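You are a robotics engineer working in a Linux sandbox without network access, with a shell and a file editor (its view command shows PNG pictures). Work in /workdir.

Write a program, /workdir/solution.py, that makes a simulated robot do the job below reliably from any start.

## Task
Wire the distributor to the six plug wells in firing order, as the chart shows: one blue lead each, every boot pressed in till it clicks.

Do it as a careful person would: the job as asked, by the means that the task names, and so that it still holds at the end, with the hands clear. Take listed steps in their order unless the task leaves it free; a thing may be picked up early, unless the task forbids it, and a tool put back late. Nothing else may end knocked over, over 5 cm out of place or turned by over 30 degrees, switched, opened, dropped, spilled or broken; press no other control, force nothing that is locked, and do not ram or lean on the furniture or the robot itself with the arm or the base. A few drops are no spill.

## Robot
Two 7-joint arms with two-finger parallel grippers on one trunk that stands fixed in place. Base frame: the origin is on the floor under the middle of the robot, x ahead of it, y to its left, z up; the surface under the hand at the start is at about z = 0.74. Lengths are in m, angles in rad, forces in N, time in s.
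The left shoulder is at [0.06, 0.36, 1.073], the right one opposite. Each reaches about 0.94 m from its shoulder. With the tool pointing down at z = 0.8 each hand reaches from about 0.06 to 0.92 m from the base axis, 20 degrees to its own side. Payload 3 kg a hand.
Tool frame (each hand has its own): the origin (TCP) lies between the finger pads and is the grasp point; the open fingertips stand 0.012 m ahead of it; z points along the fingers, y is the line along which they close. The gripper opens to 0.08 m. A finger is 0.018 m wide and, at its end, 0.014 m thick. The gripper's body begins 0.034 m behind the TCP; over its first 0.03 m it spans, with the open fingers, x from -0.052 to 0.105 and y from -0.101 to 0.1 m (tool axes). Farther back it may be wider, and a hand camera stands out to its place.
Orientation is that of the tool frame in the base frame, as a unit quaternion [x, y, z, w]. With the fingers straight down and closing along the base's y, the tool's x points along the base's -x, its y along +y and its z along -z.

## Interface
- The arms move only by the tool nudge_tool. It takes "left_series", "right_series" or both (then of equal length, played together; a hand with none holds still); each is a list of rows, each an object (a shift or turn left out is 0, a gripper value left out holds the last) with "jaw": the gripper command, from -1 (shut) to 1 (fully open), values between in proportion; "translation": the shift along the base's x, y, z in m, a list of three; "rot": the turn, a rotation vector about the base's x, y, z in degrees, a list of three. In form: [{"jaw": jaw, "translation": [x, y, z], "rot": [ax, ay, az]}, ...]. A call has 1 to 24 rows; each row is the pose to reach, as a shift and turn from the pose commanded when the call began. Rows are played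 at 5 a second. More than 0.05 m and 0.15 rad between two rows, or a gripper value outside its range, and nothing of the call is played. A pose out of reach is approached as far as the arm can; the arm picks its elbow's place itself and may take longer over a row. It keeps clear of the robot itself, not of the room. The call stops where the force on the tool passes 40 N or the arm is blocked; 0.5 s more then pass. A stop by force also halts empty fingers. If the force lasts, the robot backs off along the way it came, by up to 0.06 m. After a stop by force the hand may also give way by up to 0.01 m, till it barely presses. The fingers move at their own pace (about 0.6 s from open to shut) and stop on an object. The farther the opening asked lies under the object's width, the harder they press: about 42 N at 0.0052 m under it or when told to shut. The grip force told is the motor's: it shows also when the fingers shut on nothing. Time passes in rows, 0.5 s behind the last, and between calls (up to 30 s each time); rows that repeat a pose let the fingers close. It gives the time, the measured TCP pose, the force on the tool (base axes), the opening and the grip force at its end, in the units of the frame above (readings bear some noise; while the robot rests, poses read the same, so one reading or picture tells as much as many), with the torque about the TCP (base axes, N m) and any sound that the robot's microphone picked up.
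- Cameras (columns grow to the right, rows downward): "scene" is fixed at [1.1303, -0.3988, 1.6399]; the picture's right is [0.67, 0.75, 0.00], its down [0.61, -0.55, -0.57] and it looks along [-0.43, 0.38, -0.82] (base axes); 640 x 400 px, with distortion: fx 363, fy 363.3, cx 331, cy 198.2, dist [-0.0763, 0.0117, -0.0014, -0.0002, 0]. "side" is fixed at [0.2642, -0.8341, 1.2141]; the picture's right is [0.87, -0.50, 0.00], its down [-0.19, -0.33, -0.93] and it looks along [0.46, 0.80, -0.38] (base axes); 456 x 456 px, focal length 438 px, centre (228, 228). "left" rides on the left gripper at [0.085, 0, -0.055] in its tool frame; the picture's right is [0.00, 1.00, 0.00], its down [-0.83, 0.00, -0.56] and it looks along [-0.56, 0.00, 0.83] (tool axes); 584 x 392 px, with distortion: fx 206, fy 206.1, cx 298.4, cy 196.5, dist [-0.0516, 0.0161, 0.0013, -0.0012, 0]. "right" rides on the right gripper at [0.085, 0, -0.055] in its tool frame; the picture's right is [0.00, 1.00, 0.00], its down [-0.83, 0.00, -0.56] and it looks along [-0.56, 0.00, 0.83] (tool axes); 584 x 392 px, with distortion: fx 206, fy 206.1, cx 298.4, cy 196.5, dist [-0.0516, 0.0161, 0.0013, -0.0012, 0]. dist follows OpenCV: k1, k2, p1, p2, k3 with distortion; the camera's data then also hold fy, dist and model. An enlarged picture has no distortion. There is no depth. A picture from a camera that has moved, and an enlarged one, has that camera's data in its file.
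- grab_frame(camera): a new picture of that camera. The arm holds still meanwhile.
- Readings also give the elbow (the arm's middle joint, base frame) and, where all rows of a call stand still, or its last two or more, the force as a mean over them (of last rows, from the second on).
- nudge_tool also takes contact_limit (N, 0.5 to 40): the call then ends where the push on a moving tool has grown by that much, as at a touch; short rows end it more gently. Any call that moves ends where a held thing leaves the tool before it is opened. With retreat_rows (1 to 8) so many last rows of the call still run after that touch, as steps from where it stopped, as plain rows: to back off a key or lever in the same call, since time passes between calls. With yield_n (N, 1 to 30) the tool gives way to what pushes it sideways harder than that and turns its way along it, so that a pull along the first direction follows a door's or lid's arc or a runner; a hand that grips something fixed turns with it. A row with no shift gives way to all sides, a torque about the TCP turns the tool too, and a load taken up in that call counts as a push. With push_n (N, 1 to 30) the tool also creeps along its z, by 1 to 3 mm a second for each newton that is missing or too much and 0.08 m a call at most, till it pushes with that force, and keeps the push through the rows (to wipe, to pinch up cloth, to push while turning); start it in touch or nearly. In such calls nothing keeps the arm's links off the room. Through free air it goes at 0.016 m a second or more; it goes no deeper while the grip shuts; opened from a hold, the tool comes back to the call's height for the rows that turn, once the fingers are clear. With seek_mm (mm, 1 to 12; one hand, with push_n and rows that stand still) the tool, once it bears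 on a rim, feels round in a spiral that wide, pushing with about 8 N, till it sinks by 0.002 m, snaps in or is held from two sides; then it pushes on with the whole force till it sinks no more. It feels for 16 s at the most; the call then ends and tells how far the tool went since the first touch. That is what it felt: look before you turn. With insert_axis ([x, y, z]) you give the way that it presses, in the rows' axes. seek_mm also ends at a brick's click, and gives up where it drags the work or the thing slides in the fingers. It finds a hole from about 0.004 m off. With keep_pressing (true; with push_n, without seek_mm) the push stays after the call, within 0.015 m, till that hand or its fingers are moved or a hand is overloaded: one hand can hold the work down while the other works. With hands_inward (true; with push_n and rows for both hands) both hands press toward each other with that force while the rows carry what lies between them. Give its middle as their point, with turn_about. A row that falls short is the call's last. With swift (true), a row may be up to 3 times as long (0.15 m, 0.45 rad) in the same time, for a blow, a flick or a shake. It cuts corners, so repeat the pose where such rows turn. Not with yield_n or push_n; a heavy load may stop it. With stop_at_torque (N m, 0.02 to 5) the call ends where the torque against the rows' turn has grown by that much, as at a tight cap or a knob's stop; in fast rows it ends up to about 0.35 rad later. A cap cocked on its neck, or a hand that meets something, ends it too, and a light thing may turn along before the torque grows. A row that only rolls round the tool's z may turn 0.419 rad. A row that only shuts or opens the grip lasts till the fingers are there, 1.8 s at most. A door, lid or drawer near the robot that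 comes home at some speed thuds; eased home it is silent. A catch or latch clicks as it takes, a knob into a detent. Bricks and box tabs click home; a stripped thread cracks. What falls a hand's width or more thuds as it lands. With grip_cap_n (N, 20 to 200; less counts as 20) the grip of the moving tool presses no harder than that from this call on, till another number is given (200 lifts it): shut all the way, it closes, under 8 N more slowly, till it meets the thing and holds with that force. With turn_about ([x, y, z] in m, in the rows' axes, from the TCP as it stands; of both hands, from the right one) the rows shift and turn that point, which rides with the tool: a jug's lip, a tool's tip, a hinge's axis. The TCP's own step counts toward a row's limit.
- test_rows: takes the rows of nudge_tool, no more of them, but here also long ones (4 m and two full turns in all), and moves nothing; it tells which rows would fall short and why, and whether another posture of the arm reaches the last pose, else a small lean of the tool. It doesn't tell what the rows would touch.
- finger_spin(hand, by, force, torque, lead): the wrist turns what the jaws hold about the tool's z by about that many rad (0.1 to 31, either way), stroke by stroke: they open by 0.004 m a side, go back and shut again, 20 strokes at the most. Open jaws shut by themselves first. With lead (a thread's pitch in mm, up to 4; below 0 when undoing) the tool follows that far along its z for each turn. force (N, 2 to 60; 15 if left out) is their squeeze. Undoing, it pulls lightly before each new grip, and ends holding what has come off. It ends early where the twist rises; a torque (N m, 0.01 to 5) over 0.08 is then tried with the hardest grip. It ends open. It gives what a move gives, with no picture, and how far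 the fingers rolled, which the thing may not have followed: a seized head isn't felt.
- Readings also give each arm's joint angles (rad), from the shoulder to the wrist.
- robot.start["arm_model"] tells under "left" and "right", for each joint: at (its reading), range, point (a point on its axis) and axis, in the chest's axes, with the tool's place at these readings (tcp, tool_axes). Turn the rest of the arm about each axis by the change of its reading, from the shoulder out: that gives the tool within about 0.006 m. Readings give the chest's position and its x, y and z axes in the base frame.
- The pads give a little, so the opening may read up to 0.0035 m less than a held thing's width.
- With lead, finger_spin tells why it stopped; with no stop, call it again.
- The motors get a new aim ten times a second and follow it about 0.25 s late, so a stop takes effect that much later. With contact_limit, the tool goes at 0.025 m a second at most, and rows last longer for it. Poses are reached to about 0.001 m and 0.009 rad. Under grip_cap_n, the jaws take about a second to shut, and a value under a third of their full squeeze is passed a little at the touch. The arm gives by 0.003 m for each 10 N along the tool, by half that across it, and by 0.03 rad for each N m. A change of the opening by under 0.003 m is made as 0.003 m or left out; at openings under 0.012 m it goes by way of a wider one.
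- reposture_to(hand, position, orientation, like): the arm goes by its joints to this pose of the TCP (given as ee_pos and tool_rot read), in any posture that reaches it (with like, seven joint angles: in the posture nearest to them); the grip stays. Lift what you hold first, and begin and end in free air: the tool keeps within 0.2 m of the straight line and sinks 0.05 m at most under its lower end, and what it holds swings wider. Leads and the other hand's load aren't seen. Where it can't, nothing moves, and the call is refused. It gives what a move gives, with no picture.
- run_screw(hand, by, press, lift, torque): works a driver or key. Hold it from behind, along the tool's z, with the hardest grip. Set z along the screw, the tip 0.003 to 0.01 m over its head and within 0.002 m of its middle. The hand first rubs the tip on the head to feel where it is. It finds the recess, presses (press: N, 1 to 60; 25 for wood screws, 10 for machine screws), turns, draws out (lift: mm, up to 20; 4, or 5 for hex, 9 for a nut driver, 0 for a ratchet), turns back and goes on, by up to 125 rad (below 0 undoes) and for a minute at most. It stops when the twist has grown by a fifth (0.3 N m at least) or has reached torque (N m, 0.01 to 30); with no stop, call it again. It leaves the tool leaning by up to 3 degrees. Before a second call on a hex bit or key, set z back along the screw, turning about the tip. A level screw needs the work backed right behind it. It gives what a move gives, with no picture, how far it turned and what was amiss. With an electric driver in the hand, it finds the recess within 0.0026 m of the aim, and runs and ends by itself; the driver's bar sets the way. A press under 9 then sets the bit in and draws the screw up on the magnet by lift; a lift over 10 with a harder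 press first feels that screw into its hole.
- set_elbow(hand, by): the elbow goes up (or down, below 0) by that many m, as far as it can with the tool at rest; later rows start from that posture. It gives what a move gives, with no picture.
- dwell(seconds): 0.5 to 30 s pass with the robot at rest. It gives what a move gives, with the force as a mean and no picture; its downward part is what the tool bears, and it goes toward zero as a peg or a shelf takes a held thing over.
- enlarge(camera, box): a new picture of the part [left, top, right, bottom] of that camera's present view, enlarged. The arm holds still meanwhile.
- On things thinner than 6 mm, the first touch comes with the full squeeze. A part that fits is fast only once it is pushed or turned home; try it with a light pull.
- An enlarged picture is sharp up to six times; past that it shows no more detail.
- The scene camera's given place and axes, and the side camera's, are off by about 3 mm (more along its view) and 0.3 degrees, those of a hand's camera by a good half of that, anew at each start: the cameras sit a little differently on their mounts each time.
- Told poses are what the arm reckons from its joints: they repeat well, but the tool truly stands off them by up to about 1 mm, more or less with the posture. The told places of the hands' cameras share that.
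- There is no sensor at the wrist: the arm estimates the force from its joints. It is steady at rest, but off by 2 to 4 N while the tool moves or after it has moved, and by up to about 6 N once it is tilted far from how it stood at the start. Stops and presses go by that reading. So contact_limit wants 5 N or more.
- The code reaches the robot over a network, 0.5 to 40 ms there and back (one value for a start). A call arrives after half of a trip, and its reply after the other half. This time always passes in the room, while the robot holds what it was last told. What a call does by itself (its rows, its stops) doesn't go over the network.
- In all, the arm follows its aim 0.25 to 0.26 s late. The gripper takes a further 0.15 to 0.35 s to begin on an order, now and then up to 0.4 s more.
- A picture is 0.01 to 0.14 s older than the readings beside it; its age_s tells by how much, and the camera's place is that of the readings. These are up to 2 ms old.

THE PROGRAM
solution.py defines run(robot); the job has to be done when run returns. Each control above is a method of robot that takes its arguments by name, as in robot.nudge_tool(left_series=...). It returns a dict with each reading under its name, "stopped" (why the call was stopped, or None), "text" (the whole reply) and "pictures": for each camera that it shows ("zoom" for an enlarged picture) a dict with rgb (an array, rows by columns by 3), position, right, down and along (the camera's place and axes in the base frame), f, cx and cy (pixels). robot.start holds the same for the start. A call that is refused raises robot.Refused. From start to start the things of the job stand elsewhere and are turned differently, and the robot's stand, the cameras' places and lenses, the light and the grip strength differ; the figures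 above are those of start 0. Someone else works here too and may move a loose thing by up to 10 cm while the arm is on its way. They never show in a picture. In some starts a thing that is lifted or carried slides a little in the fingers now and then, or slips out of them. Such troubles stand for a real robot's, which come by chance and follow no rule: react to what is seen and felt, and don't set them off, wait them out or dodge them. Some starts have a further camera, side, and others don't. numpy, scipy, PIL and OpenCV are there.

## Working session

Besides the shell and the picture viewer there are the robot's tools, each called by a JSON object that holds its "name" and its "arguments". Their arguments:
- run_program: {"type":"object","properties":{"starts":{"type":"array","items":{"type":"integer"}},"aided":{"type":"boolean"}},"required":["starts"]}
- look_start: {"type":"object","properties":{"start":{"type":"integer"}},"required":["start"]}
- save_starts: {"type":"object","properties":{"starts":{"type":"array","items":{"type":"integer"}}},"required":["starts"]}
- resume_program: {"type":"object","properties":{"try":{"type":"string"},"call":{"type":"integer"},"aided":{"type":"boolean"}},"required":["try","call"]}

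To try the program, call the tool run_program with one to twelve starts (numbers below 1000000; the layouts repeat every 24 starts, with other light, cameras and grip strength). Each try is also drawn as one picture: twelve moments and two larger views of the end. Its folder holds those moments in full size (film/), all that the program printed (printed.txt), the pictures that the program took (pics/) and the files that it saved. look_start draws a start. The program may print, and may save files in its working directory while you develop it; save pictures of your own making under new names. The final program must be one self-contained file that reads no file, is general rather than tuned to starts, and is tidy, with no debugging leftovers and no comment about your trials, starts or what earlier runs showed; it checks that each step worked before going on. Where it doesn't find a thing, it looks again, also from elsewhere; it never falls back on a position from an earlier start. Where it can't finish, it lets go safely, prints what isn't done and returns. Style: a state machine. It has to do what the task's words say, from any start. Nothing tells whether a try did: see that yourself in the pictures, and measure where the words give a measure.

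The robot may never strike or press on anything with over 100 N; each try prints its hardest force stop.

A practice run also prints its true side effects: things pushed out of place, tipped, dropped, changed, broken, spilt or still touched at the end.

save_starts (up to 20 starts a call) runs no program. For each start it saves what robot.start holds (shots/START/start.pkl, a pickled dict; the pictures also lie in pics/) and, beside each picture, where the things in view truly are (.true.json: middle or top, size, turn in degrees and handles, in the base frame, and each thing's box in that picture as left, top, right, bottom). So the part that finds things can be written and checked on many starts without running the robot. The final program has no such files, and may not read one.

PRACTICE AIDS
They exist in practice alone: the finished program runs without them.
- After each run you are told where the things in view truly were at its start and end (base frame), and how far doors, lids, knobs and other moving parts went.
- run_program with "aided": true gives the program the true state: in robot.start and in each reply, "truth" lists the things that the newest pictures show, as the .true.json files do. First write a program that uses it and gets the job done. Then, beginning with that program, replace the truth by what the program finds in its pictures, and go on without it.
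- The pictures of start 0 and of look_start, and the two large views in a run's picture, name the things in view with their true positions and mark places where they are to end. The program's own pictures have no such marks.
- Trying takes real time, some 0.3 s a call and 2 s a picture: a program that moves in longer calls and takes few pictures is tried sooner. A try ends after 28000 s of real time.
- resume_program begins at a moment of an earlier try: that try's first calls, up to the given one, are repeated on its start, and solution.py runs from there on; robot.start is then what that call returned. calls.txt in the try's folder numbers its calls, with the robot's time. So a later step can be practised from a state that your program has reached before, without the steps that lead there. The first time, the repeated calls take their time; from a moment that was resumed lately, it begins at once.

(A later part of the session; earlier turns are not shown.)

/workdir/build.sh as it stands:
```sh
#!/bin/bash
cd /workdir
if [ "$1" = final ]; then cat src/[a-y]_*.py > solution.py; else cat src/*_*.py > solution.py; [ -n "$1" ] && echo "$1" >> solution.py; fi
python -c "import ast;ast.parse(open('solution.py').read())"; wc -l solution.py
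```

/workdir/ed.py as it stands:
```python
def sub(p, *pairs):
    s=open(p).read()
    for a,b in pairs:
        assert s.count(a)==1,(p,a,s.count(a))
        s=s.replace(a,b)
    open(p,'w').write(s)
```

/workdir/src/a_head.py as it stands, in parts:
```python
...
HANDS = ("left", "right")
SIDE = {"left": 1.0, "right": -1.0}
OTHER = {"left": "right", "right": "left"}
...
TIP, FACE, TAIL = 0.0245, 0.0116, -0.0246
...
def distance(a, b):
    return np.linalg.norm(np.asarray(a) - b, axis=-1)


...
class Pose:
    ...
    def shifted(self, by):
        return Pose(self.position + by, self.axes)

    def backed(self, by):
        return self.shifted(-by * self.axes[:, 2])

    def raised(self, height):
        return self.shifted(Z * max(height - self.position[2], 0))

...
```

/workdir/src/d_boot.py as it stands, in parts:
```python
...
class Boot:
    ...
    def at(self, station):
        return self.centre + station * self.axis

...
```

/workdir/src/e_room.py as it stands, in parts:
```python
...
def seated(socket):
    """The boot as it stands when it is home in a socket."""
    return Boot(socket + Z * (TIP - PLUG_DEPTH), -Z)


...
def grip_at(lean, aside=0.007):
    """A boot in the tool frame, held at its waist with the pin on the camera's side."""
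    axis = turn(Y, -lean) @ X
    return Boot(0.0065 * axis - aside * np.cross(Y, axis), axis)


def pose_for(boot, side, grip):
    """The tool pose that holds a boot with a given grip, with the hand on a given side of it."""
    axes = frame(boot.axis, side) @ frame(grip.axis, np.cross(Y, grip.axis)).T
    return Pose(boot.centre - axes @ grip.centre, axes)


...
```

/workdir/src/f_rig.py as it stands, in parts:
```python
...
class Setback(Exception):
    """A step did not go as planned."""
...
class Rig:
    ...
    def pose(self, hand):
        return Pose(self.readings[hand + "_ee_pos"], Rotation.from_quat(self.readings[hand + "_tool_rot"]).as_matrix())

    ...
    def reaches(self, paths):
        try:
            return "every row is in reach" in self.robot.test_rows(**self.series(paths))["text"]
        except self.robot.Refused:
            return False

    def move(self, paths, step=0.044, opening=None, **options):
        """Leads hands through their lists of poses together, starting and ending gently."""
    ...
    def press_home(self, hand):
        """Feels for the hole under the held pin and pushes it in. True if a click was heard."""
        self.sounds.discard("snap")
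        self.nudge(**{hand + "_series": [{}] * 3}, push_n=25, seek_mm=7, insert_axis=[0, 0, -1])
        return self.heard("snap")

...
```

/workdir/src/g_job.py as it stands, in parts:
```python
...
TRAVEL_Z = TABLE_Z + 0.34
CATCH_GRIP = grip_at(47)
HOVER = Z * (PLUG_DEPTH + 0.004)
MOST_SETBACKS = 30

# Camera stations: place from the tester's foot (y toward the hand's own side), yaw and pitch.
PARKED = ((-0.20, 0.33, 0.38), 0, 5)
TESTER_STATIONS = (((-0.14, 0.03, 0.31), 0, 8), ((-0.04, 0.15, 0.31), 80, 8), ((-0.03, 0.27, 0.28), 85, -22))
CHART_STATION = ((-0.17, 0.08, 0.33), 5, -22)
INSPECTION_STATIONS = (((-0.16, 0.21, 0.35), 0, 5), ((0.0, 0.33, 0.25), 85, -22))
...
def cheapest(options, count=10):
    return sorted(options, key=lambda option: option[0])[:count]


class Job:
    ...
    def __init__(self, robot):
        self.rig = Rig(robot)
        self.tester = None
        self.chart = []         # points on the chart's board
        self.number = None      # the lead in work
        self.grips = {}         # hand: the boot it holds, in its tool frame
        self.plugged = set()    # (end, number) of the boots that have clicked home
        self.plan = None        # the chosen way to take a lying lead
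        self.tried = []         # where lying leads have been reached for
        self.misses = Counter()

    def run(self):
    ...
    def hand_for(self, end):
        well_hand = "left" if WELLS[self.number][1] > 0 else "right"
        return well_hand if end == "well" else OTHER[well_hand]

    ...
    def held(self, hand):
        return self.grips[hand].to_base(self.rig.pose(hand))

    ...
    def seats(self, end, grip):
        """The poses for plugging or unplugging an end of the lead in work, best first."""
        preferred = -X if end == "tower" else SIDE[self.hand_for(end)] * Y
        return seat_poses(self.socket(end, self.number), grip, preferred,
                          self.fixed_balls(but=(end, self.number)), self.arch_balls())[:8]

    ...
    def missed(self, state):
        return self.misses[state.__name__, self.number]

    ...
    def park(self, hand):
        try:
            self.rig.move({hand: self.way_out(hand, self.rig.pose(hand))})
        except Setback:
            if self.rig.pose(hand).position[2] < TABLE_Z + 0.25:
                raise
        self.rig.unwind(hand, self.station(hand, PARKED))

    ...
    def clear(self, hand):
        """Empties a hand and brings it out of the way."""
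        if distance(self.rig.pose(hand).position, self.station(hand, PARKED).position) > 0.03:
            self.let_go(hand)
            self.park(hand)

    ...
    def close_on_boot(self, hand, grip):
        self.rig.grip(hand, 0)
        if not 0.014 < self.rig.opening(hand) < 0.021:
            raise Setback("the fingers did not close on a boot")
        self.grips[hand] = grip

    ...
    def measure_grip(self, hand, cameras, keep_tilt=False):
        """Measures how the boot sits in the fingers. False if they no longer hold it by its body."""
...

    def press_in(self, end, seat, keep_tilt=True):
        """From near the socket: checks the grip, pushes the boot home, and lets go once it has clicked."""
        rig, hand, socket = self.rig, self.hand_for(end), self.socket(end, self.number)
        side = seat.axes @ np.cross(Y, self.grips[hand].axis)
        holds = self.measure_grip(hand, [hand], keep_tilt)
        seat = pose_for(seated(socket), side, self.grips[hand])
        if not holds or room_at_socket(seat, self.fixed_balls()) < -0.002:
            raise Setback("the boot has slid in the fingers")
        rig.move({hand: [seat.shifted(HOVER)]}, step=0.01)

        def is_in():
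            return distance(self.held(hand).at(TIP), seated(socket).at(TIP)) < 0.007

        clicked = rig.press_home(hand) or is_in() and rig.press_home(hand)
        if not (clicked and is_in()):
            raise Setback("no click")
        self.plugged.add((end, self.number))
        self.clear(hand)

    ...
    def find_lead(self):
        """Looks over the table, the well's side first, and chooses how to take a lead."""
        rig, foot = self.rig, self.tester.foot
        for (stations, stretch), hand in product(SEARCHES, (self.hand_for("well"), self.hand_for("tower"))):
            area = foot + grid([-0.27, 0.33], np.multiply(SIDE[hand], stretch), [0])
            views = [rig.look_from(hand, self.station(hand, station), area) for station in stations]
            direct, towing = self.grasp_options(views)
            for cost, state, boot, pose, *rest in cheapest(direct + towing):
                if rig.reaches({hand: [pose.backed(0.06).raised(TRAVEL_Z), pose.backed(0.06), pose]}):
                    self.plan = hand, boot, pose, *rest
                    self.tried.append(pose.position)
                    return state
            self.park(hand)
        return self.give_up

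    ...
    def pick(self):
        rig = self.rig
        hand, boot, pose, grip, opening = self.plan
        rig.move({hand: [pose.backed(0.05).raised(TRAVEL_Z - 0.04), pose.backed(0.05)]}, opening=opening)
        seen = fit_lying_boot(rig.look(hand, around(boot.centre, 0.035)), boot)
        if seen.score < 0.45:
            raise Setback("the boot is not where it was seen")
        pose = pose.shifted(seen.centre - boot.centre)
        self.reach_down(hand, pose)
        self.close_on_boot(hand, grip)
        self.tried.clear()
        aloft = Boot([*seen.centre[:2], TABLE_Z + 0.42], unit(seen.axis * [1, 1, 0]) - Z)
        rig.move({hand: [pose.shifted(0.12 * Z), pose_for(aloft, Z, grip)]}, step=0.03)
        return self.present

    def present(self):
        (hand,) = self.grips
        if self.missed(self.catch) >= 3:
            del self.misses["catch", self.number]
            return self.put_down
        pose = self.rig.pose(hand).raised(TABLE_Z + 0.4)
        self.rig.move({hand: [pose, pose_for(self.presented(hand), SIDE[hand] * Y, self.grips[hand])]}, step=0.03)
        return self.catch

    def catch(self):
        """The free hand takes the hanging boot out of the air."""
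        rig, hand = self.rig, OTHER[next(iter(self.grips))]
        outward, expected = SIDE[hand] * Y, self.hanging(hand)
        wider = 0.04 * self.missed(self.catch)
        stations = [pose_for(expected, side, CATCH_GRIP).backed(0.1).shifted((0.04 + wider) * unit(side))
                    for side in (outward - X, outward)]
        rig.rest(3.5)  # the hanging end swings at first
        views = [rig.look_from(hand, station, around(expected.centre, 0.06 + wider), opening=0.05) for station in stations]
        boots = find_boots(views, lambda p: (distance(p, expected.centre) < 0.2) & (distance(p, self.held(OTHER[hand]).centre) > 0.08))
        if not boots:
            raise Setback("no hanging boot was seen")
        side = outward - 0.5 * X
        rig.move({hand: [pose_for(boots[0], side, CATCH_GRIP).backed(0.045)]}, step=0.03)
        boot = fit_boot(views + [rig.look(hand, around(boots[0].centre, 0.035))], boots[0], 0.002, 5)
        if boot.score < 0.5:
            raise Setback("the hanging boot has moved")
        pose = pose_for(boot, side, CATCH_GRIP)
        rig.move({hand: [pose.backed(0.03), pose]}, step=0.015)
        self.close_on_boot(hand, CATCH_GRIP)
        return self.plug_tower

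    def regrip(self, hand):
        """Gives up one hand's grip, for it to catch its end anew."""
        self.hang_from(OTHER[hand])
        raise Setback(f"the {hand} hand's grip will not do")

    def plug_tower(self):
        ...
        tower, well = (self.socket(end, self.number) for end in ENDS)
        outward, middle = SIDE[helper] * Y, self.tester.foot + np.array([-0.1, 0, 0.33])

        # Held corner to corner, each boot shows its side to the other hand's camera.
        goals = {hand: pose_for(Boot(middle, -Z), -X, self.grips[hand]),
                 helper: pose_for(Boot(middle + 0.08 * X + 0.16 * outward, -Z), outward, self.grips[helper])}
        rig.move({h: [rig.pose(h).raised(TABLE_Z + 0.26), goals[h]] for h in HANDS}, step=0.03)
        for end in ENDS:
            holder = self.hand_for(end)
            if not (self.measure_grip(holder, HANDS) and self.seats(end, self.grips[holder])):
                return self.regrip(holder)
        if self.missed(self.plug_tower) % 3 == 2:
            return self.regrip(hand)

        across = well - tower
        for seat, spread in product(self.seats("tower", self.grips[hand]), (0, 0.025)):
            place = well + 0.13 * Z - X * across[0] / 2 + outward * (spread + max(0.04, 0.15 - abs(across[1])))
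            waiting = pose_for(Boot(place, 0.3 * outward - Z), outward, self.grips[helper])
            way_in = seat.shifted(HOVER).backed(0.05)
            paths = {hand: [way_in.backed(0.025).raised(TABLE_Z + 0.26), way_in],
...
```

```bash
cd /workdir && cat src/c_block.py src/z_debug.py; cat hook1.txt; cat lg.sh rep.sh rep2.sh show.py dev.py t24.py t25.py
```

```text
# ---------------------------------------------------------------- the tester

class Tester:
    """The block's foot, its turn, and the bearing of the yellow tower (degrees)."""

    def __init__(self, foot, yaw, first_tower):
        self.foot, self.yaw, self.first_tower = np.array(foot, float), yaw, first_tower
        self.axes = turn(Z, yaw)

    def well(self, number):
        return self.foot + self.axes @ WELLS[number]

    def tower(self, number):
        bearing = self.first_tower - 60 * FIRING_ORDER.index(number)
        return self.foot + turn(Z, bearing) @ X * TOWER_RING + Z * TOWER_HEIGHT

    def sockets(self):
        return np.array([self.tower(n) for n in WELLS] + [self.well(n) for n in WELLS])


def cap_candidates(views):
    """Places where the pictures agree on a red disc of the cap's size, best first."""
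    step = 0.003
    points = level_patch(WORK_AREA + Z * CAP_HEIGHT, 0.42, step)
    radius = np.linalg.norm(level_patch(np.zeros(3), 1.4 * CAP_RADIUS, step), axis=-1)
    disc, ring = radius < CAP_RADIUS, (radius > 1.1 * CAP_RADIUS) & (radius < 1.4 * CAP_RADIUS)
    kernel = disc / disc.sum() - ring / ring.sum()
    votes = np.zeros(points.shape[:2], np.float32)
    for view in views:
        red = view.sample(view.red, points) * view.shows(points)
        votes += np.maximum(cv2.filter2D(red, -1, kernel), 0) ** 2
    found = []
    while votes.max() > 0.1 and len(found) < 3:
        best = points[np.unravel_index(votes.argmax(), votes.shape)]
        found.append(np.array([best[0], best[1], TABLE_Z]))
        votes[np.linalg.norm(points - best, axis=-1) < 0.09] = 0
    return found


def hole_response(view, points, step):
    """How much each point of a level patch looks like the middle of a socket's hole."""
    offset = (np.linalg.norm(level_patch(np.zeros(3), 0.007, step), axis=-1) - HOLE_RADIUS) / max(step, 0.0004)
    weight = np.exp(-offset ** 2 / 2)
    kernel = weight * (offset - np.average(offset, weights=weight))
    response = cv2.filter2D(-view.sample(view.shade, points), -1, kernel / np.abs(kernel).sum())
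    return response * view.shows(points, 8)


def match_tester(view, foot):
    """The tester near a guessed foot, from the pattern of its twelve holes, or None."""
    step, reach, half = 0.001, 45, 200

    def best_fit(height, patterns):
        response = hole_response(view, level_patch(foot + Z * height, half * step, step), step)
        response = cv2.dilate(np.clip(response, 0, 0.15), np.ones((3, 3), np.uint8))
        response = cv2.GaussianBlur(response, (0, 0), 0.8)
        sums = np.array([sum(response[i - reach:i + reach + 1, j - reach:j + reach + 1]
                             for i, j in np.rint(pattern[:, :2] / step).astype(int) + half)
                         for pattern in patterns])
        return sums / 6

    yaws, bearings = np.arange(-45, 45, 0.5), np.arange(0, 60, 1.5)
    wells = best_fit(WELLS[1][2], [np.array(list(WELLS.values())) @ turn(Z, yaw).T for yaw in yaws])
    towers = best_fit(TOWER_HEIGHT, [np.array([turn(Z, b + 60 * k) @ X * TOWER_RING for k in range(6)])
                                     for b in bearings])
    both = wells.max(0) + towers.max(0)
    i, j = np.unravel_index(both.argmax(), both.shape)
    if wells[:, i, j].max() < 0.07:
        return None
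    foot = foot + np.array([i - reach, j - reach, 0]) * step
    six = bearings[towers[:, i, j].argmax()] + 60 * np.arange(6)
    rim = np.array([turn(Z, a) @ X * 0.008 for a in range(0, 360, 20)])
    tops = np.array([foot + turn(Z, b) @ X * TOWER_RING + Z * TOWER_HEIGHT for b in six])
    yellow = view.sample(view.brass, np.concatenate([tops[:, None] + rim, tops[:, None] + rim - 0.008 * Z], 1)).mean(1)
    if yellow.max() < 0.2 + np.sort(yellow)[-2]:
        return None
    return Tester(foot, yaws[wells[:, i, j].argmax()], six[yellow.argmax()])


def hole_pixels(view, tester):
    """The socket holes that a picture shows clearly: (socket index, pixel)."""
    step, found = 0.0002, []
    for index, socket in enumerate(tester.sockets()):
        points = level_patch(socket, 0.014, step)
        response = hole_response(view, points, step)[35:-35, 35:-35]
        if response.max() > 0.1:
            i, j = np.unravel_index(response.argmax(), response.shape)
            found.append((index, view.project(points[i + 35, j + 35])))
    return found


def looks_empty(view, socket):
    """Whether the light ring round a socket's hole shows, which a seated boot would cover."""
    red = np.ascontiguousarray(view.rgb[..., 0])
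    ring = socket + np.array([[turn(Z, a) @ X * 0.007 for a in range(0, 360, 30)]])
    return np.median(view.sample(red, ring)) > 0.7 * np.percentile(red, 75)


def calibrate(tester, sightings):
    """Fits the tester and both hand cameras' mounting errors to (hand, view, holes) sightings."""

    def unpack(v):
        return (Tester(tester.foot + v[:3], tester.yaw + np.degrees(v[3]), tester.first_tower + np.degrees(v[4])),
                {"left": v[5:11], "right": v[11:17]})

    def residuals(v):
        fitted, mounts = unpack(v)
        sockets = fitted.sockets()
        errors = [[(fitted.foot[2] - TABLE_Z) / 0.0003]]
        for hand, view, holes in sightings:
            view.place(mounts[hand])
            for index, pixel in holes:
                scale = np.linalg.norm(sockets[index] - view.position) / view.picture["f"]
                errors.append((view.project(sockets[index]) - pixel) * scale / 0.0005)
        errors += [mount / np.repeat([0.0015, 0.002], 3) for mount in mounts.values()]
        return np.concatenate(errors)

    return unpack(least_squares(residuals, np.zeros(17), loss="soft_l1", x_scale=0.001).x)


def find_chart(view, foot):
    """Points all over the chart's board, which stands behind the tester; none if it is not seen."""

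    def on_board(across_and_up):
        return np.reshape(across_and_up, (-1, 2)) @ [Y, turn(Y, CHART_LEAN) @ Z]

    def border(grow):
        sides = grid([-CHART_HALF_WIDTH - grow, CHART_HALF_WIDTH + grow], np.linspace(0.03, 0.21, 5))
        return np.concatenate([on_board(sides), on_board(grid(np.linspace(-0.19, 0.19, 10), [-grow]))])

    def circle(radius):
        return on_board([(turn(Z, a) @ X * radius)[:2] + [0, DISC_UP] for a in range(0, 360, 30)])

    places = foot + grid(np.arange(0.1, 0.36, 0.006), np.arange(-0.25, 0.25, 0.006), [0]).reshape(-1, 1, 3)
    fits = []
    for yaw in range(-36, 37, 2):
        axes = turn(Z, yaw)
        outside, inside = (view.sample(view.shade, places + border(grow) @ axes.T) for grow in (0.007, -0.007))
        disc, rim = (view.sample(view.red, places + circle(DISC_RADIUS + grow) @ axes.T) for grow in (-0.006, 0.008))
        scores = np.tanh((outside - inside) / 0.3).mean(1) + (disc - rim).mean(1)
        fits.append((scores.max(), places[scores.argmax()], axes))
    score, place, axes = max(fits, key=lambda fit: fit[0])
    board = grid(np.linspace(-CHART_HALF_WIDTH, CHART_HALF_WIDTH, 36), np.linspace(0, CHART_SLANT, 24))
    return place + on_board(board) @ axes.T if score > 0.9 else []




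# ---- development only
import pickle as _pk, time as _tm, functools as _ft
np.set_printoptions(precision=4, suppress=True, linewidth=200)
_LOG = open('log.txt', 'w')
_N = [0]
def _log(*a):
    print(*a, file=_LOG); _LOG.flush()
class _Spy:
    def __init__(s, r): s._r = r; s.start = r.start; s.Refused = r.Refused; s.t = 0
    def __getattr__(s, name):
        f = getattr(s._r, name)
        def g(**kw):
            _N[0] += 1
            o = f(**kw)
            if 'time_s' in o: s.t = o['time_s']
            ex = [l for l in o['text'].split('\n') if l and not l.startswith(('left_', 'right_', 'chest', 'time', 'left joints', 'right joints', 'stops so', 'every row is in'))]
            if name == 'reposture_to' or name in ('nudge_tool', 'test_rows', 'dwell') and (ex or o['stopped']):
                _log('   !', _N[0], name, [k[0] for k in kw if k.endswith('series')], o['stopped'], ' | '.join(ex)[:400])
            return o
        return g
def _wrap(cls, name, after):
    f = getattr(cls, name) if isinstance(cls, type) else cls[name]
    @_ft.wraps(f)
    def g(*a, **k):
        r = f(*a, **k); after(r, *a, **k); return r
    setattr(cls, name, g) if isinstance(cls, type) else cls.__setitem__(name, g)
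def _bs(b): return f'{b.centre} {b.axis.round(2)} {b.score:.2f}'
def _after_look(v, rig, hand, pts):
    if v is not None:
        _pk.dump(dict(picture=v.picture, mount=rig.mounts[hand], gains=rig.gains[hand], hand=hand, poses={h: (rig.pose(h).position, rig.pose(h).axes) for h in HANDS}, pts=pts), open(f'view{_N[0]:03d}.pkl', 'wb'))
    _log('   look', _N[0], hand, 'none' if v is None else '')
_wrap(Rig, 'look', _after_look)
_wrap(Rig, 'grip', lambda r, rig, h, w: _log('   grip', _N[0], h, w, '->', rig.opening(h), rig.readings[h + '_finger_force'], 'F', rig.readings[h + '_contact_force']))
_wrap(globals(), 'find_boots', lambda r, *a, **k: [_log('   boot', _bs(b)) for b in r])
_JOB = [None]
def _after_press(r, rig, h):
    j = _JOB[0]; b = j.held(h); S = j.tester.sockets(); s = S[distance(S, b.at(TIP)).argmin()]
    hh = rig.pose(h).axes @ np.cross(Y, j.grips[h].axis)
    _log('   pressed', _N[0], r, 'bearing %.0f' % np.degrees(np.arctan2(hh[1], hh[0])), 'tip-socket', b.at(TIP) - s, 'F', rig.readings[h + '_contact_force'], 'q', rig.readings[h + '_joint angles'])
_wrap(Rig, 'press_home', _after_press)

def _after_held(r, views, pose, boot):
    t = r.to_tool(pose); _log('   held', len(views), 'gain %.2f' % (agreement(views, r, 0.0012) - agreement(views, boot, 0.0012)), _bs(t), 'lean %.1f' % np.degrees(np.arctan2(t.axis[2], t.axis[0])), 'tip moved', (r.at(TIP) - boot.at(TIP)) @ pose.axes)
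_wrap(globals(), 'fit_held_boot', _after_held)
_wrap(globals(), 'fit_slid_boot', _after_held)
_print = print
def print(*a, **k):
    if k or not str(a[0]).startswith('Setback'): _print(*a, **k)
_wrap(globals(), 'fit_lying_boot', lambda r, v, b: _log('   lying', _bs(r), 'moved', r.centre - b.centre))
_STATES = ('find_tester', 'find_lead', 'tow', 'pick', 'present', 'catch', 'plug_tower', 'plug_well', 'unplug', 'put_down', 'recover', 'inspect', 'give_up')
_SEQ = []; _SPY = [None]
class _Stop(BaseException): pass
def _state(name):
    f = getattr(Job, name)
    @_ft.wraps(f)
    def g(job):
        _log(f'== {name} lead {job.number} call {_N[0]} t {_SPY[0].t:.0f}'); _SEQ.append(name)
        if job.tester: _pk.dump({k: v for k, v in vars(job).items() if k not in ('rig', 'tester', 'grips', 'plan', 'find_tester')} | dict(tester=(job.tester.foot, job.tester.yaw, job.tester.first_tower), grips={h: (b.centre, b.axis) for h, b in job.grips.items()}, mounts=job.rig.mounts, state=name), open(f'state{_N[0]:03d}.pkl', 'wb'))
        if len(_SEQ) > MAX_STATES: raise _Stop()
        if name in ('pick', 'tow'): _log('   plan', job.plan[0], _bs(job.plan[1]), 'tcp', job.plan[2].position, 'z', job.plan[2].axes[:, 2].round(2), 'x', job.plan[2].axes[:, 0].round(2), job.plan[-1])
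        HOOK(job, name)
        try: r = f(job)
        except (Setback, _SPY[0].Refused) as e:
            _log('   SETBACK', _N[0], e, {h: (job.rig.pose(h).position, job.rig.opening(h), job.rig.readings[h + '_contact_force']) for h in HANDS}); raise
        if name == 'find_tester' and job.tester: _log('   tester', job.tester.foot, '%.2f %.2f' % (job.tester.yaw, job.tester.first_tower), job.rig.mounts, 'chart', len(job.chart) and job.chart[[0, -24], :2].ravel())
        return r
    setattr(Job, name, g)
for _s in _STATES: _state(_s)
MAX_STATES = 150
def HOOK(job, name): pass
RESUME = None
def run(robot):
    spy = _SPY[0] = _Spy(robot); t0 = _tm.time()
    if RESUME:
        d = _pk.load(open('/workdir/runs/%s/state%03d.pkl' % RESUME, 'rb')); now = robot.start; _N[0] = RESUME[1]
        spy.start = _pk.load(open('/workdir/runs/%s/start.pkl' % RESUME[0], 'rb'))
    _pk.dump(spy.start, open('start.pkl', 'wb'))
    job = _JOB[0] = Job(spy)
    if RESUME:
        job.rig.mounts = d.pop('mounts'); job.tester = Tester(*d.pop('tester')); job.grips = {h: Boot(*b) for h, b in d.pop('grips').items()}
        name = d.pop('state'); vars(job).update(d); job.rig.rest(0.5); job.find_tester = getattr(job, name)
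    try: job.run()
    except _Stop: pass
    finally: print('plugged', len(job.plugged), 'states', len(_SEQ), 'real', round(_tm.time() - t0))
_DONE = set()
def _kind(job):
    seed = int(abs(_SPY[0].start['left_ee_pos'][0]) * 1e4 + _SPY[0].start['pictures']['scene']['rgb'][::40, ::40].sum())
    return 'ABCDEA'[(LEAD_ORDER.index(job.number) + seed) % 6]
def _drop(job, *hands):
    _log('   FORCED', _kind(job), hands); _DONE.add(job.number)
    job.rig.nudge(**{h + '_series': [{'jaw': 0}, {}, {}] for h in hands})
    job.rig.nudge(**{h + '_series': [{'jaw': -1}, {}, {}, {}] for h in hands})
    raise Setback('forced')
def HOOK(job, name):
    if job.number is None or job.number in _DONE: return
    k = _kind(job)
    if (k, name) in (('A', 'catch'), ('B', 'present'), ('C', 'plug_well')): _drop(job, *job.grips)
    if (k, name) == ('D', 'plug_tower'): _drop(job, job.hand_for('well'))
_pi = Job.press_in
def _press_in(job, end, *a, **k):
    if end == 'tower' and job.number not in _DONE and _kind(job) == 'E': _drop(job, job.hand_for('well'))
    return _pi(job, end, *a, **k)
Job.press_in = _press_in
#!/bin/bash
# compact log
grep -v -e '   look' runs/$1/log.txt | sed -E 's/stopped in row [0-9]+ \([a-z]+ hand\): //g; s/; the commanded pose is now the measured one//g; s/\| it sank.*//; s/it sank and bears again, or is held from two sides/SANK/; s/the (left|right) tool went since the first touch/went/; s/array//g; s/nudge_tool //' | cut -c1-${2:-230}
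#!/bin/bash
for r in "$@"; do echo "#### $r"; ./lg.sh $r 220 | grep -e '!' -e SETB -e '== tow' -e '== unplug' -e '== put' -e '== give' -e 'pressed.*False' | grep -v -e 'SANK.*snap' -e 'reposture_to \[\] None'; done
#!/bin/bash
for r in "$@"; do echo "#### $r"; ./lg.sh $r 400 | awk '/^== /{st=$2" "$4} /SETBACK/&&!/forced/{print st": "$0} /FORCED/{print st": "$0} /^== (tow|put|give|inspect)/{print} /heard: .*pop/&&st!~/unplug/{print st": POP "$2}' | sed -E 's/\{.*//; s/the force on the tool changed by.*/TOUCH/; s/the force on the tool passed its limit/FORCE/; s/\(the readings.*//; s/ +/ /g' | cut -c1-110; done
import sys,glob,pickle,cv2
from lib_dev import sheet
run=sys.argv[1]; lo,hi=(int(a) for a in sys.argv[2:4]) if len(sys.argv)>2 else (0,9999)
ims=[]
for f in sorted(glob.glob(f'runs/{run}/view*.pkl'),key=lambda f:int(f.split('view')[1][:-4])):
    n=int(f.split('view')[1][:-4])
    if lo<=n<=hi:
        d=pickle.load(open(f,'rb')); im=d['picture']['rgb'].copy(); cv2.putText(im,f"{n} {d['hand']}",(5,25),0,0.9,(255,255,0),2); ims.append(im)
sheet(ims,'v/a.png',4,400,268)
import glob,pickle,os,sys,time
exec(''.join(open(f).read() for f in sorted(glob.glob('/workdir/src/[a-y]_*.py'))))
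from lib_dev import truth,pk,sheet
np.set_printoptions(precision=4,suppress=True,linewidth=170)
def survey(run):
    d=pk(run,'data'); pics=d['start']['pictures']; gains={k:white_gains(p) for k,p in pics.items()}
    foot=cap_candidates([View(p,gains=gains[k]) for k,p in pics.items()])[0]
    T=match_tester(View(d['cal'][0][1],gains=gains['left']),foot)
    S=[(h,View(p,gains=gains[h])) for h,p in d['cal']]; S=[(h,v,hole_pixels(v,T)) for h,v in S]
    T,m=calibrate(T,S)
    return d,T,m,gains
def draw_boot(im,v,b,col=(0,255,0)):
    p=v.project(np.array([b.at(TIP),b.at(FACE),b.at(TAIL)])).astype(int)
    cv2.line(im,tuple(map(int,p[0])),tuple(map(int,p[2])),col,1); cv2.circle(im,tuple(map(int,p[1])),2,col,-1)
def vw(run,n):
    d=pk(run,f'view{n:03d}'); v=View(d['picture'],d['mount'],d['gains']); v.poses={h:Pose(*p) for h,p in d['poses'].items()}; v.hand=d['hand']; v.pts=d['pts']; return v
def bs(b): return f'{b.centre} {b.axis.round(2)} {b.score:.2f}'
def draw_outline(v,b):
    im=v.picture['rgb'].copy(); centres=b.centre[None]; axes=b.axis[None]
    for colour, rows in BOOT_OUTLINE.items():
        station, offset, toward, away, out_across, out_along, weight = rows.T
        spine = centres[:, None] + station[:, None] * axes[:, None]
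        sight = unit(spine - v.position); across = unit(np.cross(axes[:, None], sight)); along = np.cross(sight, across)
        facing = -np.sum(axes[:, None] * sight, -1)
        edge = spine + offset[:, None] * across + np.where(facing > 0, toward * facing, -away * facing)[..., None] * along
        for p in v.project(edge[0]): cv2.circle(im,(int(p[0]*16),int(p[1]*16)),24,(0,255,0),-1,cv2.LINE_AA,4)
    return im
from dev import *
import re
full=[];emp=[]
for d in sorted(glob.glob('runs/01[5679]_*')):
    run=d[5:]; L=open(d+'/log.txt').read().split('\n')
    for i,l in enumerate(L):
        m=re.match(r'== inspect lead \w+ call (\d+)',l)
        if m and run not in ('017_start27','017_start30','017_start33'):
            T=Tester(*pk(run,'state%03d'%int(m.group(1)))['tester'])
            ns=[int(x.split()[1]) for x in L[i+1:i+12] if x.startswith('   look')][:4]
            R=[]
            for n in ns:
                v=vw(run,n); red=np.ascontiguousarray(v.rgb[...,0])
                R.append([np.median(v.sample(red,s+np.array([[turn(Z,a)@X*0.007 for a in range(0,360,30)]])))/np.percentile(red,75) for s in T.sockets()])
            full.append(np.sort(R,0)[-2])
    T=Tester(*pk(run,'state017')['tester']) if os.path.exists(d+'/state017.pkl') else None
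full=np.array(full); print(len(full),'second highest ratio, per socket max',full.max(0).round(2))
from dev import *
import re
num=lambda s:np.array([float(x) for x in re.findall(r'-?\d+\.?\d*(?:e-?\d+)?',s)])
rows=[]
for d in sorted(sum([glob.glob(f'runs/{p}_*') for p in sys.argv[1:]],[])):
    run=d[5:]; st=None; cur=None
    for l in open(d+'/log.txt'):
        m=re.match(r'== (\w+) lead (\w+) call (\d+)',l)
        if m:
            st,lead,call=m.groups(); k=0
            if st=='catch': cur=None
        if st=='catch' and l.startswith('   look'): lk=int(l.split()[1])
        if st=='catch' and l.startswith('   boot') and cur is None: cur=dict(b=num(l),run=run,lead=lead,call=call)
        if st=='catch' and l.startswith('   grip') and cur:
            cur['hand']=l.split()[2]; cur['open']=float(l.split()[5]); P=pk(run,'view%03d'%lk)['poses']; cur['holder']=Pose(*P[OTHER[cur['hand']]]); rows.append(cur)
        if st=='plug_tower' and l.startswith('   held 2') and cur and 'hand' in cur:
            order=['left','right'] if int(lead)<4 else ['right','left']
            if order[k]==cur['hand'] and 'g' not in cur: v=num(l.split('gain')[1]); cur['g']=Boot(v[1:4],v[4:7])
            k+=1
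out=[]
for r in rows:
    s=SIDE[r['hand']]; rel=(r['b'][:3]-r['holder'].position)*[1,s,1]; ax=r['b'][3:6]*[1,s,1]
    a=-r['g'].centre@np.cross(Y,r['g'].axis) if 'g' in r else (0.03 if r['open']<0.003 else np.nan)
    out.append((a,r['run'],r['lead'],r['call'],r['hand'][0],rel.round(3),ax,r['b'][6],r['g'].centre@r['g'].axis if 'g' in r else np.nan))
out=[o for o in out if np.isfinite(o[0])]; out.sort(key=lambda o:o[0])
print(len(out),np.percentile([o[0] for o in out],[0,5,25,50,75,90,95,100]),'along',np.nanpercentile([o[-1] for o in out],[0,5,50,95,100]))
for o in out[::len(out)//8][:8]+out[-22:]: print('%.4f'%o[0],*o[1:-1],'%.4f'%o[-1])
```

```bash
cd /workdir && ./lg.sh 020_start53 200 | awk '/== plug_tower lead 3/{p=1} p{print; n++} n>22{exit}'; python show.py 020_start53 185 200; ./lg.sh 020_start49 260 | grep -B12 -A6 'force on the tool passed' | head -60
```

```text
== plug_tower lead 3 call 183 t 301
   held 2 gain 0.37 [-0.0002 -0.0008  0.0079] [ 0.73 -0.01  0.68] 0.73 lean 42.7 tip moved [ 0.0018 -0.0012 -0.0029]
   held 2 gain 0.29 [0.0013 0.0003 0.0095] [0.79 0.   0.62] 0.76 lean 38.3 tip moved [ 0.0028  0.0003 -0.002 ]
   held 1 gain 0.27 [ 0.0013 -0.001   0.0091] [ 0.75 -0.    0.66] 0.74 lean 41.2 tip moved [0.002  0.0001 0.0007]
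   held 1 gain 0.27 [ 0.0012 -0.001   0.0093] [ 0.74 -0.01  0.67] 0.72 lean 42.4 tip moved [ 0.0014 -0.0001  0.0013]
   ! 193 ['l'] SANK went: [-0.0002, 0.0002, -0.0091] | heard: snap 
   pressed 193 True bearing -180 tip-socket [-0.      0.0005 -0.0138] F [-0.7, 0.3, 0.9] q [0.911, 0.731, -0.208, 1.691, -1.353, 0.447, 1.986]
   grip 194 left 0.025 -> 0.0248 0.0 F [-1.9, 1.2, 0.9]
== plug_well lead 3 call 196 t 319
   held 1 gain 0.19 [ 0.015   0.     -0.0132] [ 1.   -0.01  0.1 ] 0.20 lean 5.7 tip moved [ 0.0189 -0.0006 -0.0355]
   grip 198 right 0.025 -> 0.025 0.0 F [-0.3, -0.6, 0.2]
   SETBACK 199 the grip will not do {'left': (([0.5094, 0.2588, 1.0577]), 0.0248, [-0.9, 1.5, 1.3]), 'right': (([ 0.6595, -0.3118,  1.0257]), 0.025, [-0.1, 0.3, -0.3])}
== recover lead 3 call 199 t 322
   grip 201 right 0.025 -> 0.025 0.1 F [-0.3, 0.3, -0.2]
== unplug lead 3 call 203 t 330
   grip 208 left 0 -> 0.0177 25.9 F [-1.2, 4.1, 1.3]
   ! 209 ['l'] None heard: pop
== present lead 3 call 210 t 343
== catch lead 3 call 211 t 348
   boot [ 0.4638 -0.1124  1.0093] [-0.02 -0.38 -0.92] 0.92
   grip 220 right 0 -> 0.0177 25.8 F [-1.1, 0.5, -1.1]
== plug_tower lead 3 call 220 t 364
   held 2 gain 0.14 [-0.0013 -0.0007  0.0096] [ 0.69 -0.    0.73] 0.79 lean 46.7 tip moved [-0.0006 -0.0008  0.    ]
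   FORCED A ('right',)
   ! 397 ['r'] None heard: thud, thud
== recover lead 1 call 398 t 646
   grip 400 right 0.025 -> 0.025 0.1 F [-0.2, 1.0, -1.4]
== find_lead lead 1 call 402 t 654
   boot [ 0.3933 -0.0949  0.7526] [-0.07 -1.   -0.  ] 0.70
   ! 407 test_rows ['r'] None right hand would fall short: row 1, 2, 3 (row 1: the arm would meet the other arm; short by 0.062 m and 0.209 rad; another posture of the arm reaches the last pose)
   ! 408 test_rows ['r'] None right hand would fall short: row 1, 2, 3 (row 1: the arm would meet the other arm; short by 0.046 m and 0.157 rad; another posture of the arm reaches the last pose)
   ! 409 test_rows ['r'] None right hand would fall short: row 1, 2, 3 (row 1: the arm would meet the other arm; short by 0.047 m and 0.192 rad; another posture of the arm reaches the last pose)
   ! 410 test_rows ['r'] None right hand would fall short: row 1, 2, 3 (row 1: the arm would meet the other arm; short by 0.11 m and 0.349 rad; another posture of the arm reaches the last pose)
== tow lead 1 call 411 t 657
   plan right [ 0.3933 -0.0949  0.749 ] [-0.07 -1.   -0.  ] 0.70 tcp [0.398  0.1667 0.7548] z [-0.01  0.31 -0.95] x [-0.04  0.95  0.31] 0.0178
   ! 412 ['r'] the force on the tool passed its limit at 40 N (the readings are from after the stop) the force on the tool passed its limit at 40 N (the readings are from after the stop)
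   SETBACK 412 the force on the tool passed its limit at 40 N (the readings are from after the stop) {'left': (([0.4118, 0.2614, 1.056 ]), 0.0248, [0.9, 0.2, 3.3]), 'right': (([0.3927, 0.148 , 1.0599]), 0.018, [0.3, -0.7, -1.0])}
== recover lead 1 call 412 t 662
   grip 414 right 0.025 -> 0.025 0.0 F [0.1, -0.6, -1.1]
== find_lead lead 1 call 416 t 671
   boot [ 0.3933 -0.0939  0.7506] [-0.07 -1.   -0.  ] 0.67
   ! 421 test_rows ['r'] None right hand would fall short: row 1, 2, 3 (row 1: the arm would meet the other arm; short by 0.038 m and 0.14 rad; another posture of the arm reaches the last pose)
   ! 422 test_rows ['r'] None right hand would fall short: row 1, 2, 3 (row 1: the arm would meet the other arm; short by 0.096 m and 0.367 rad; another posture of the arm reaches the last pose)
```

View /workdir/v/a.png

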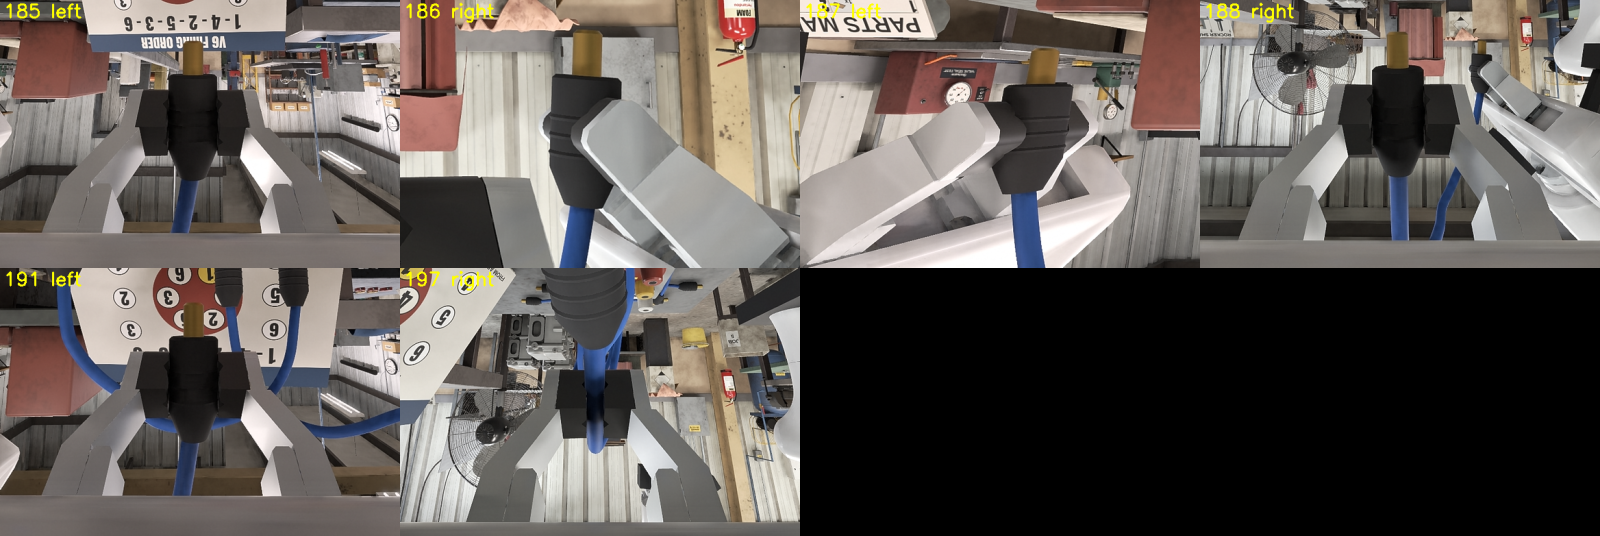

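```bash
cd /workdir && ./lg.sh 020_start64 330 | grep -B8 -A22 'joint 6' | head -70; python t25.py 019 020 | tail -32
```

```text
== catch lead 6 call 326 t 531
   boot [0.3771 0.1116 1.0118] [-0.01  0.39 -0.92] 0.94
   grip 335 left 0 -> 0.0175 37.7 F [-0.2, -1.3, -0.4]
== plug_tower lead 6 call 335 t 546
   held 2 gain 0.37 [-0.0007 -0.0006  0.0092] [ 0.73 -0.01  0.68] 0.87 lean 43.0 tip moved [ 0.0007  0.0001 -0.0021]
   held 2 gain 0.29 [-0.0023  0.0004  0.0095] [0.67 0.   0.74] 0.87 lean 47.9 tip moved [-0.0019  0.0005  0.0002]
   held 1 gain 0.04 [-0.0008 -0.0007  0.0094] [ 0.74 -0.03  0.67] 0.88 lean 42.0 tip moved [ 0.0002 -0.0003 -0.0001]
   held 1 gain 0.04 [-0.0008 -0.0007  0.0094] [ 0.73 -0.03  0.68] 0.87 lean 42.7 tip moved [-0.     -0.0003  0.0001]
   ! 345 ['r'] None right hand out of reach, approached as far as the arm can: row 3 (row 3: joint 6 at its end (1 is at the shoulder); short by 0.0 m and 0.0 rad)
   pressed 345 False bearing -180 tip-socket [-0.0006 -0.      0.0006] F [-0.1, 0.9, 1.5] q [-1.309, -0.792, 1.965, 2.789, -0.098, -0.579, 1.112]
   SETBACK 345 no click {'left': (([0.5402, 0.0444, 0.9678]), 0.0175, [-0.1, -0.8, -0.2]), 'right': (([ 0.4825, -0.1426,  0.8732]), 0.0175, [-0.1, 0.9, 1.5])}
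== recover lead 6 call 345 t 567
== plug_tower lead 6 call 348 t 572
   held 2 gain 0.14 [-0.0014 -0.0008  0.0103] [ 0.73 -0.02  0.69] 0.86 lean 43.3 tip moved [-0.0008 -0.      0.0011]
   held 2 gain 0.08 [-0.0024  0.0003  0.0103] [0.66 0.   0.75] 0.90 lean 48.4 tip moved [-0.0003 -0.0001  0.0009]
   grip 355 right 0.025 -> 0.0246 0.0 F [-0.3, -2.1, 0.5]
   SETBACK 356 the right hand's grip will not do {'left': (([0.3806, 0.1019, 1.1501]), 0.0175, [0.6, -0.8, -0.3]), 'right': (([ 0.3544, -0.1358,  1.0815]), 0.0246, [-1.6, -0.4, -1.0])}
== recover lead 6 call 356 t 581
   grip 358 right 0.025 -> 0.0246 0.0 F [-1.7, -0.5, -0.9]
== present lead 6 call 360 t 588
== catch lead 6 call 361 t 589
   boot [ 0.3538 -0.1014  0.999 ] [-0.11 -0.33 -0.94] 0.98
   grip 370 right 0 -> 0.0175 37.8 F [-0.1, -0.2, -0.7]
== plug_tower lead 6 call 370 t 604
   held 2 gain 0.42 [-0.001  -0.0006  0.0108] [ 0.69 -0.01  0.73] 0.86 lean 46.8 tip moved [-0.0003 -0.0009  0.0012]
   held 2 gain 0.08 [-0.0021  0.0006  0.0095] [0.67 0.   0.75] 0.90 lean 48.2 tip moved [ 0.0004  0.0003 -0.0008]
   held 1 gain 0.07 [-0.0011 -0.0007  0.0103] [ 0.72 -0.02  0.69] 0.84 lean 43.6 tip moved [ 0.0009 -0.0003 -0.0015]
   held 1 gain 0.07 [-0.0014 -0.0007  0.0106] [ 0.69 -0.02  0.72] 0.84 lean 46.3 tip moved [-0.0002 -0.0003 -0.0004]
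   ! 380 ['r'] SANK went: [-0.0006, 0.0002, -0.0093] | heard: snap 
   pressed 380 True bearing 180 tip-socket [-0.     -0.0006 -0.0128] F [-0.2, -1.0, 3.3] q [-1.374, -0.742, 2.026, 2.773, -0.075, -0.55, 1.051]
   grip 381 right 0.025 -> 0.0254 0.1 F [-1.2, -1.3, 3.1]
142 [0.0032 0.0053 0.0063 0.0076 0.0093 0.0119 0.0147 0.03  ] along [0.0036 0.0052 0.0065 0.0088 0.0103]
0.0032 020_start52 4 260 l [-0.018  0.204 -0.141] [-0.07  0.32 -0.94] 0.97 0.0036
0.0056 019_start51 4 158 r [ 0.005  0.207 -0.142] [ 0.03  0.41 -0.91] 0.93 0.0075
0.0063 019_start46 4 158 r [ 0.009  0.208 -0.149] [ 0.04  0.4  -0.92] 0.94 0.0056
0.0069 020_start64 1 427 l [ 0.019  0.214 -0.142] [ 0.05  0.43 -0.9 ] 0.83 0.0052
0.0075 020_start49 5 89 r [ 0.011  0.214 -0.135] [ 0.06  0.42 -0.9 ] 0.95 0.0070
0.0081 020_start64 6 301 r [ 0.009  0.211 -0.137] [ 0.04  0.41 -0.91] 0.95 0.0070
0.0092 019_start51 5 72 r [ 0.012  0.215 -0.137] [ 0.06  0.43 -0.9 ] 0.91 0.0079
0.0100 020_start48 3 150 l [ 0.006  0.214 -0.145] [ 0.05  0.42 -0.91] 0.95 0.0064
0.0103 019_start44 3 115 l [ 0.011  0.208 -0.142] [ 0.05  0.41 -0.91] 0.96 0.0076
0.0103 020_start55 4 404 r [-0.     0.201 -0.126] [ 0.    0.48 -0.88] 0.79 0.0069
0.0105 019_start42 6 201 r [ 0.014  0.216 -0.135] [ 0.06  0.43 -0.9 ] 0.92 0.0075
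0.0106 020_start55 4 358 r [ 0.002  0.2   -0.124] [ 0.    0.43 -0.9 ] 0.81 0.0069
0.0108 019_start58 5 72 r [ 0.013  0.21  -0.141] [ 0.05  0.42 -0.9 ] 0.93 0.0070
0.0112 020_start55 4 591 r [ 0.004  0.198 -0.129] [ 0.01  0.43 -0.9 ] 0.79 0.0075
0.0117 020_start55 4 451 r [-0.     0.199 -0.129] [-0.    0.47 -0.88] 0.8 0.0077
0.0119 020_start55 4 275 r [-0.001  0.202 -0.135] [ 0.02  0.46 -0.89] 0.8 0.0084
0.0125 020_start55 4 497 r [ 0.002  0.198 -0.13 ] [ 0.    0.45 -0.89] 0.8 0.0076
0.0133 020_start55 4 544 r [ 0.001  0.197 -0.13 ] [-0.    0.44 -0.9 ] 0.78 0.0086
0.0136 020_start56 5 107 r [-0.009  0.206 -0.137] [-0.04  0.4  -0.91] 0.95 0.0097
0.0143 020_start52 6 406 l [-0.005  0.211 -0.134] [-0.08  0.55 -0.83] 0.98 0.0079
0.0146 019_start42 2 29 l [-0.005  0.206 -0.142] [-0.03  0.42 -0.91] 0.96 0.0095
0.0147 020_start52 1 502 r [-0.031  0.21  -0.141] [-0.14  0.44 -0.89] 0.89 0.0099
0.0147 020_start52 1 542 r [-0.042  0.195 -0.125] [-0.17  0.32 -0.93] 0.89 0.0101
0.0151 020_start55 4 235 r [-0.015  0.205 -0.137] [-0.06  0.42 -0.91] 0.84 0.0096
0.0154 020_start64 5 107 r [-0.01   0.206 -0.133] [-0.04  0.42 -0.91] 0.93 0.0085
0.0159 020_start52 1 477 l [-0.011  0.203 -0.138] [-0.06  0.43 -0.9 ] 0.99 0.0103
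0.0166 020_start48 5 107 r [-0.01   0.202 -0.141] [-0.04  0.41 -0.91] 0.95 0.0103
0.0300 020_start52 6 330 r [-0.031  0.192 -0.134] [-0.12  0.46 -0.88] 0.86 nan
0.0300 020_start52 6 344 r [-0.03   0.193 -0.135] [-0.11  0.48 -0.87] 0.88 nan
0.0300 020_start52 6 358 r [-0.032  0.192 -0.135] [-0.11  0.5  -0.86] 0.68 nan
```

```bash
cd /workdir && cat > e1.py <<'EOF'
from ed import sub
sub('src/g_job.py',
('''MOST_SETBACKS = 30
''','''MOST_SETBACKS = 30

# Ways to catch a hanging boot, taken in turn: the grip's lean, how far round toward the robot
# the hand comes from, and how much wider it looks for the boot.
CATCHES = ((47, 0.5, 0), (43, 0.1, 0.03), (45, 1.0, 0.06), (40, 0.4, 0.03))
'''),
('''        self.misses = Counter()
''','''        self.catches = Counter()  # hand: its tries at the hanging end since the lead was picked up
        self.misses = Counter()   # (state, number): setbacks
'''),
('''        self.chart = []         # points on the chart's board
        self.number = None      # the lead in work
        self.grips = {}         # hand: the boot it holds, in its tool frame
        self.plugged = set()    # (end, number) of the boots that have clicked home
        self.plan = None        # the chosen way to take a lying lead
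        self.tried = []         # where lying leads have been reached for
''','''        self.chart = []           # points on the chart's board
        self.number = None        # the lead in work
        self.grips = {}           # hand: the boot it holds, in its tool frame
        self.plugged = set()      # (end, number) of the boots that have clicked home
        self.plan = None          # the chosen way to take a lying lead
        self.tried = []           # where lying leads have been reached for
'''),
('''        rig.move({hand: [seat.shifted(HOVER)]}, step=0.01)

        def is_in():
            return distance(self.held(hand).at(TIP), seated(socket).at(TIP)) < 0.007

        clicked = rig.press_home(hand) or is_in() and rig.press_home(hand)
        if not (clicked and is_in()):
            raise Setback("no click")
''','''        rig.move({hand: [seat.shifted(HOVER)]}, step=0.01)
        clicked = rig.press_home(hand)
        if not clicked and distance(self.held(hand).at(TIP), seated(socket).at(TIP)) < 0.007:
            clicked = rig.press_home(hand)
        if not clicked:
            raise Setback("no click")
'''),
('''            for cost, state, boot, pose, *rest in cheapest(direct + towing):
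                if rig.reaches({hand: [pose.backed(0.06).raised(TRAVEL_Z), pose.backed(0.06), pose]}):
                    self.plan = hand, boot, pose, *rest
''','''            for _, state, boot, pose, *rest in cheapest(direct + towing):
                taker = hand if SIDE[hand] * (pose.position - foot)[1] > -0.05 else OTHER[hand]
                if taker != hand:
                    self.park(hand)
                if rig.reaches({taker: [pose.backed(0.06).raised(TRAVEL_Z), pose.backed(0.06), pose]}):
                    self.plan = taker, boot, pose, *rest
'''),
('''        self.tried.clear()
''','''        self.tried.clear()
        self.catches.clear()
'''),
('''        if self.missed(self.catch) >= 3:
            del self.misses["catch", self.number]
            return self.put_down
''','''        if self.catches[OTHER[hand]] == len(CATCHES):
            return self.put_down
'''),
('''        wider = 0.04 * self.missed(self.catch)
''','''        lean, toward_robot, wider = CATCHES[self.catches[hand]]
        self.catches[hand] += 1
'''),
('''        side = outward - 0.5 * X
        rig.move({hand: [pose_for(boots[0], side, CATCH_GRIP).backed(0.045)]}, step=0.03)
''','''        side, grip = outward - toward_robot * X, grip_at(lean)
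        rig.move({hand: [pose_for(boots[0], side, grip).backed(0.045)]}, step=0.03)
'''),
('''        pose = pose_for(boot, side, CATCH_GRIP)
        rig.move({hand: [pose.backed(0.03), pose]}, step=0.015)
        self.close_on_boot(hand, CATCH_GRIP)
''','''        pose = pose_for(boot, side, grip)
        rig.move({hand: [pose.backed(0.03), pose]}, step=0.015)
        self.close_on_boot(hand, grip)
'''),
('''            holder = self.hand_for(end)
            if not (self.measure_grip(holder, HANDS) and self.seats(end, self.grips[holder])):
                return self.regrip(holder)
''','''            holder = self.hand_for(end)
            if not (self.measure_grip(holder, HANDS) and self.holds_firmly(holder) and self.seats(end, self.grips[holder])):
                return self.regrip(holder)
'''),
('''    def press_in(self, end, seat, keep_tilt=True):
''','''    def holds_firmly(self, hand):
        """Whether the boot lies on the pads and not at their very tips. Each new try is a little less strict."""
        grip = self.grips[hand]
        return grip.centre @ np.cross(grip.axis, Y) < 0.012 + 0.001 * max(self.catches[hand], 1)

    def press_in(self, end, seat, keep_tilt=True):
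'''),
('''CATCH_GRIP = grip_at(47)
''','''STEEP_GRIP = grip_at(47)
'''),
)
s=open('src/g_job.py').read().replace('CATCH_GRIP','STEEP_GRIP'); open('src/g_job.py','w').write(s)
EOF
python e1.py && grep -n "STEEP_GRIP\|CATCH_GRIP" src/*.py *.txt; sed -i "s#runs/01\[5679\]_\*#runs/0[12][09]_*#" t24.py && python t24.py; ./build.sh "$(cat hook1.txt)"
```

```text
src/g_job.py:7:STEEP_GRIP = grip_at(47)
src/g_job.py:151:                 hand: pose_for(self.hanging(hand), SIDE[hand] * Y - 0.5 * X, STEEP_GRIP)}
src/g_job.py:323:        stations = [pose_for(expected, side, STEEP_GRIP).backed(0.1).shifted((0.04 + wider) * unit(side))
src/g_job.py:395:        hand, pose = self.hand_for(end), self.reachable_seat(end, STEEP_GRIP)
src/g_job.py:400:        self.close_on_boot(hand, STEEP_GRIP)
1317 solution.pyTraceback (most recent call last):
  File "/workdir/t24.py", line 5, in <module>
    run=d[5:]; L=open(d+'/log.txt').read().split('\n')
                 ~~~~^^^^^^^^^^^^^^
FileNotFoundError: [Errno 2] No such file or directory: 'runs/010_start0/log.txt'
```

```bash
cd /workdir && sed -i "s#glob.glob('runs/0\[12\]\[09\]_\*')#glob.glob('runs/019_*')+glob.glob('runs/020_*')#" t24.py && python t24.py
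```

```text
18 second highest ratio, per socket max [0.36 0.37 0.39 0.37 0.31 0.35 0.41 0.39 0.35 0.38 0.38 0.39]
```

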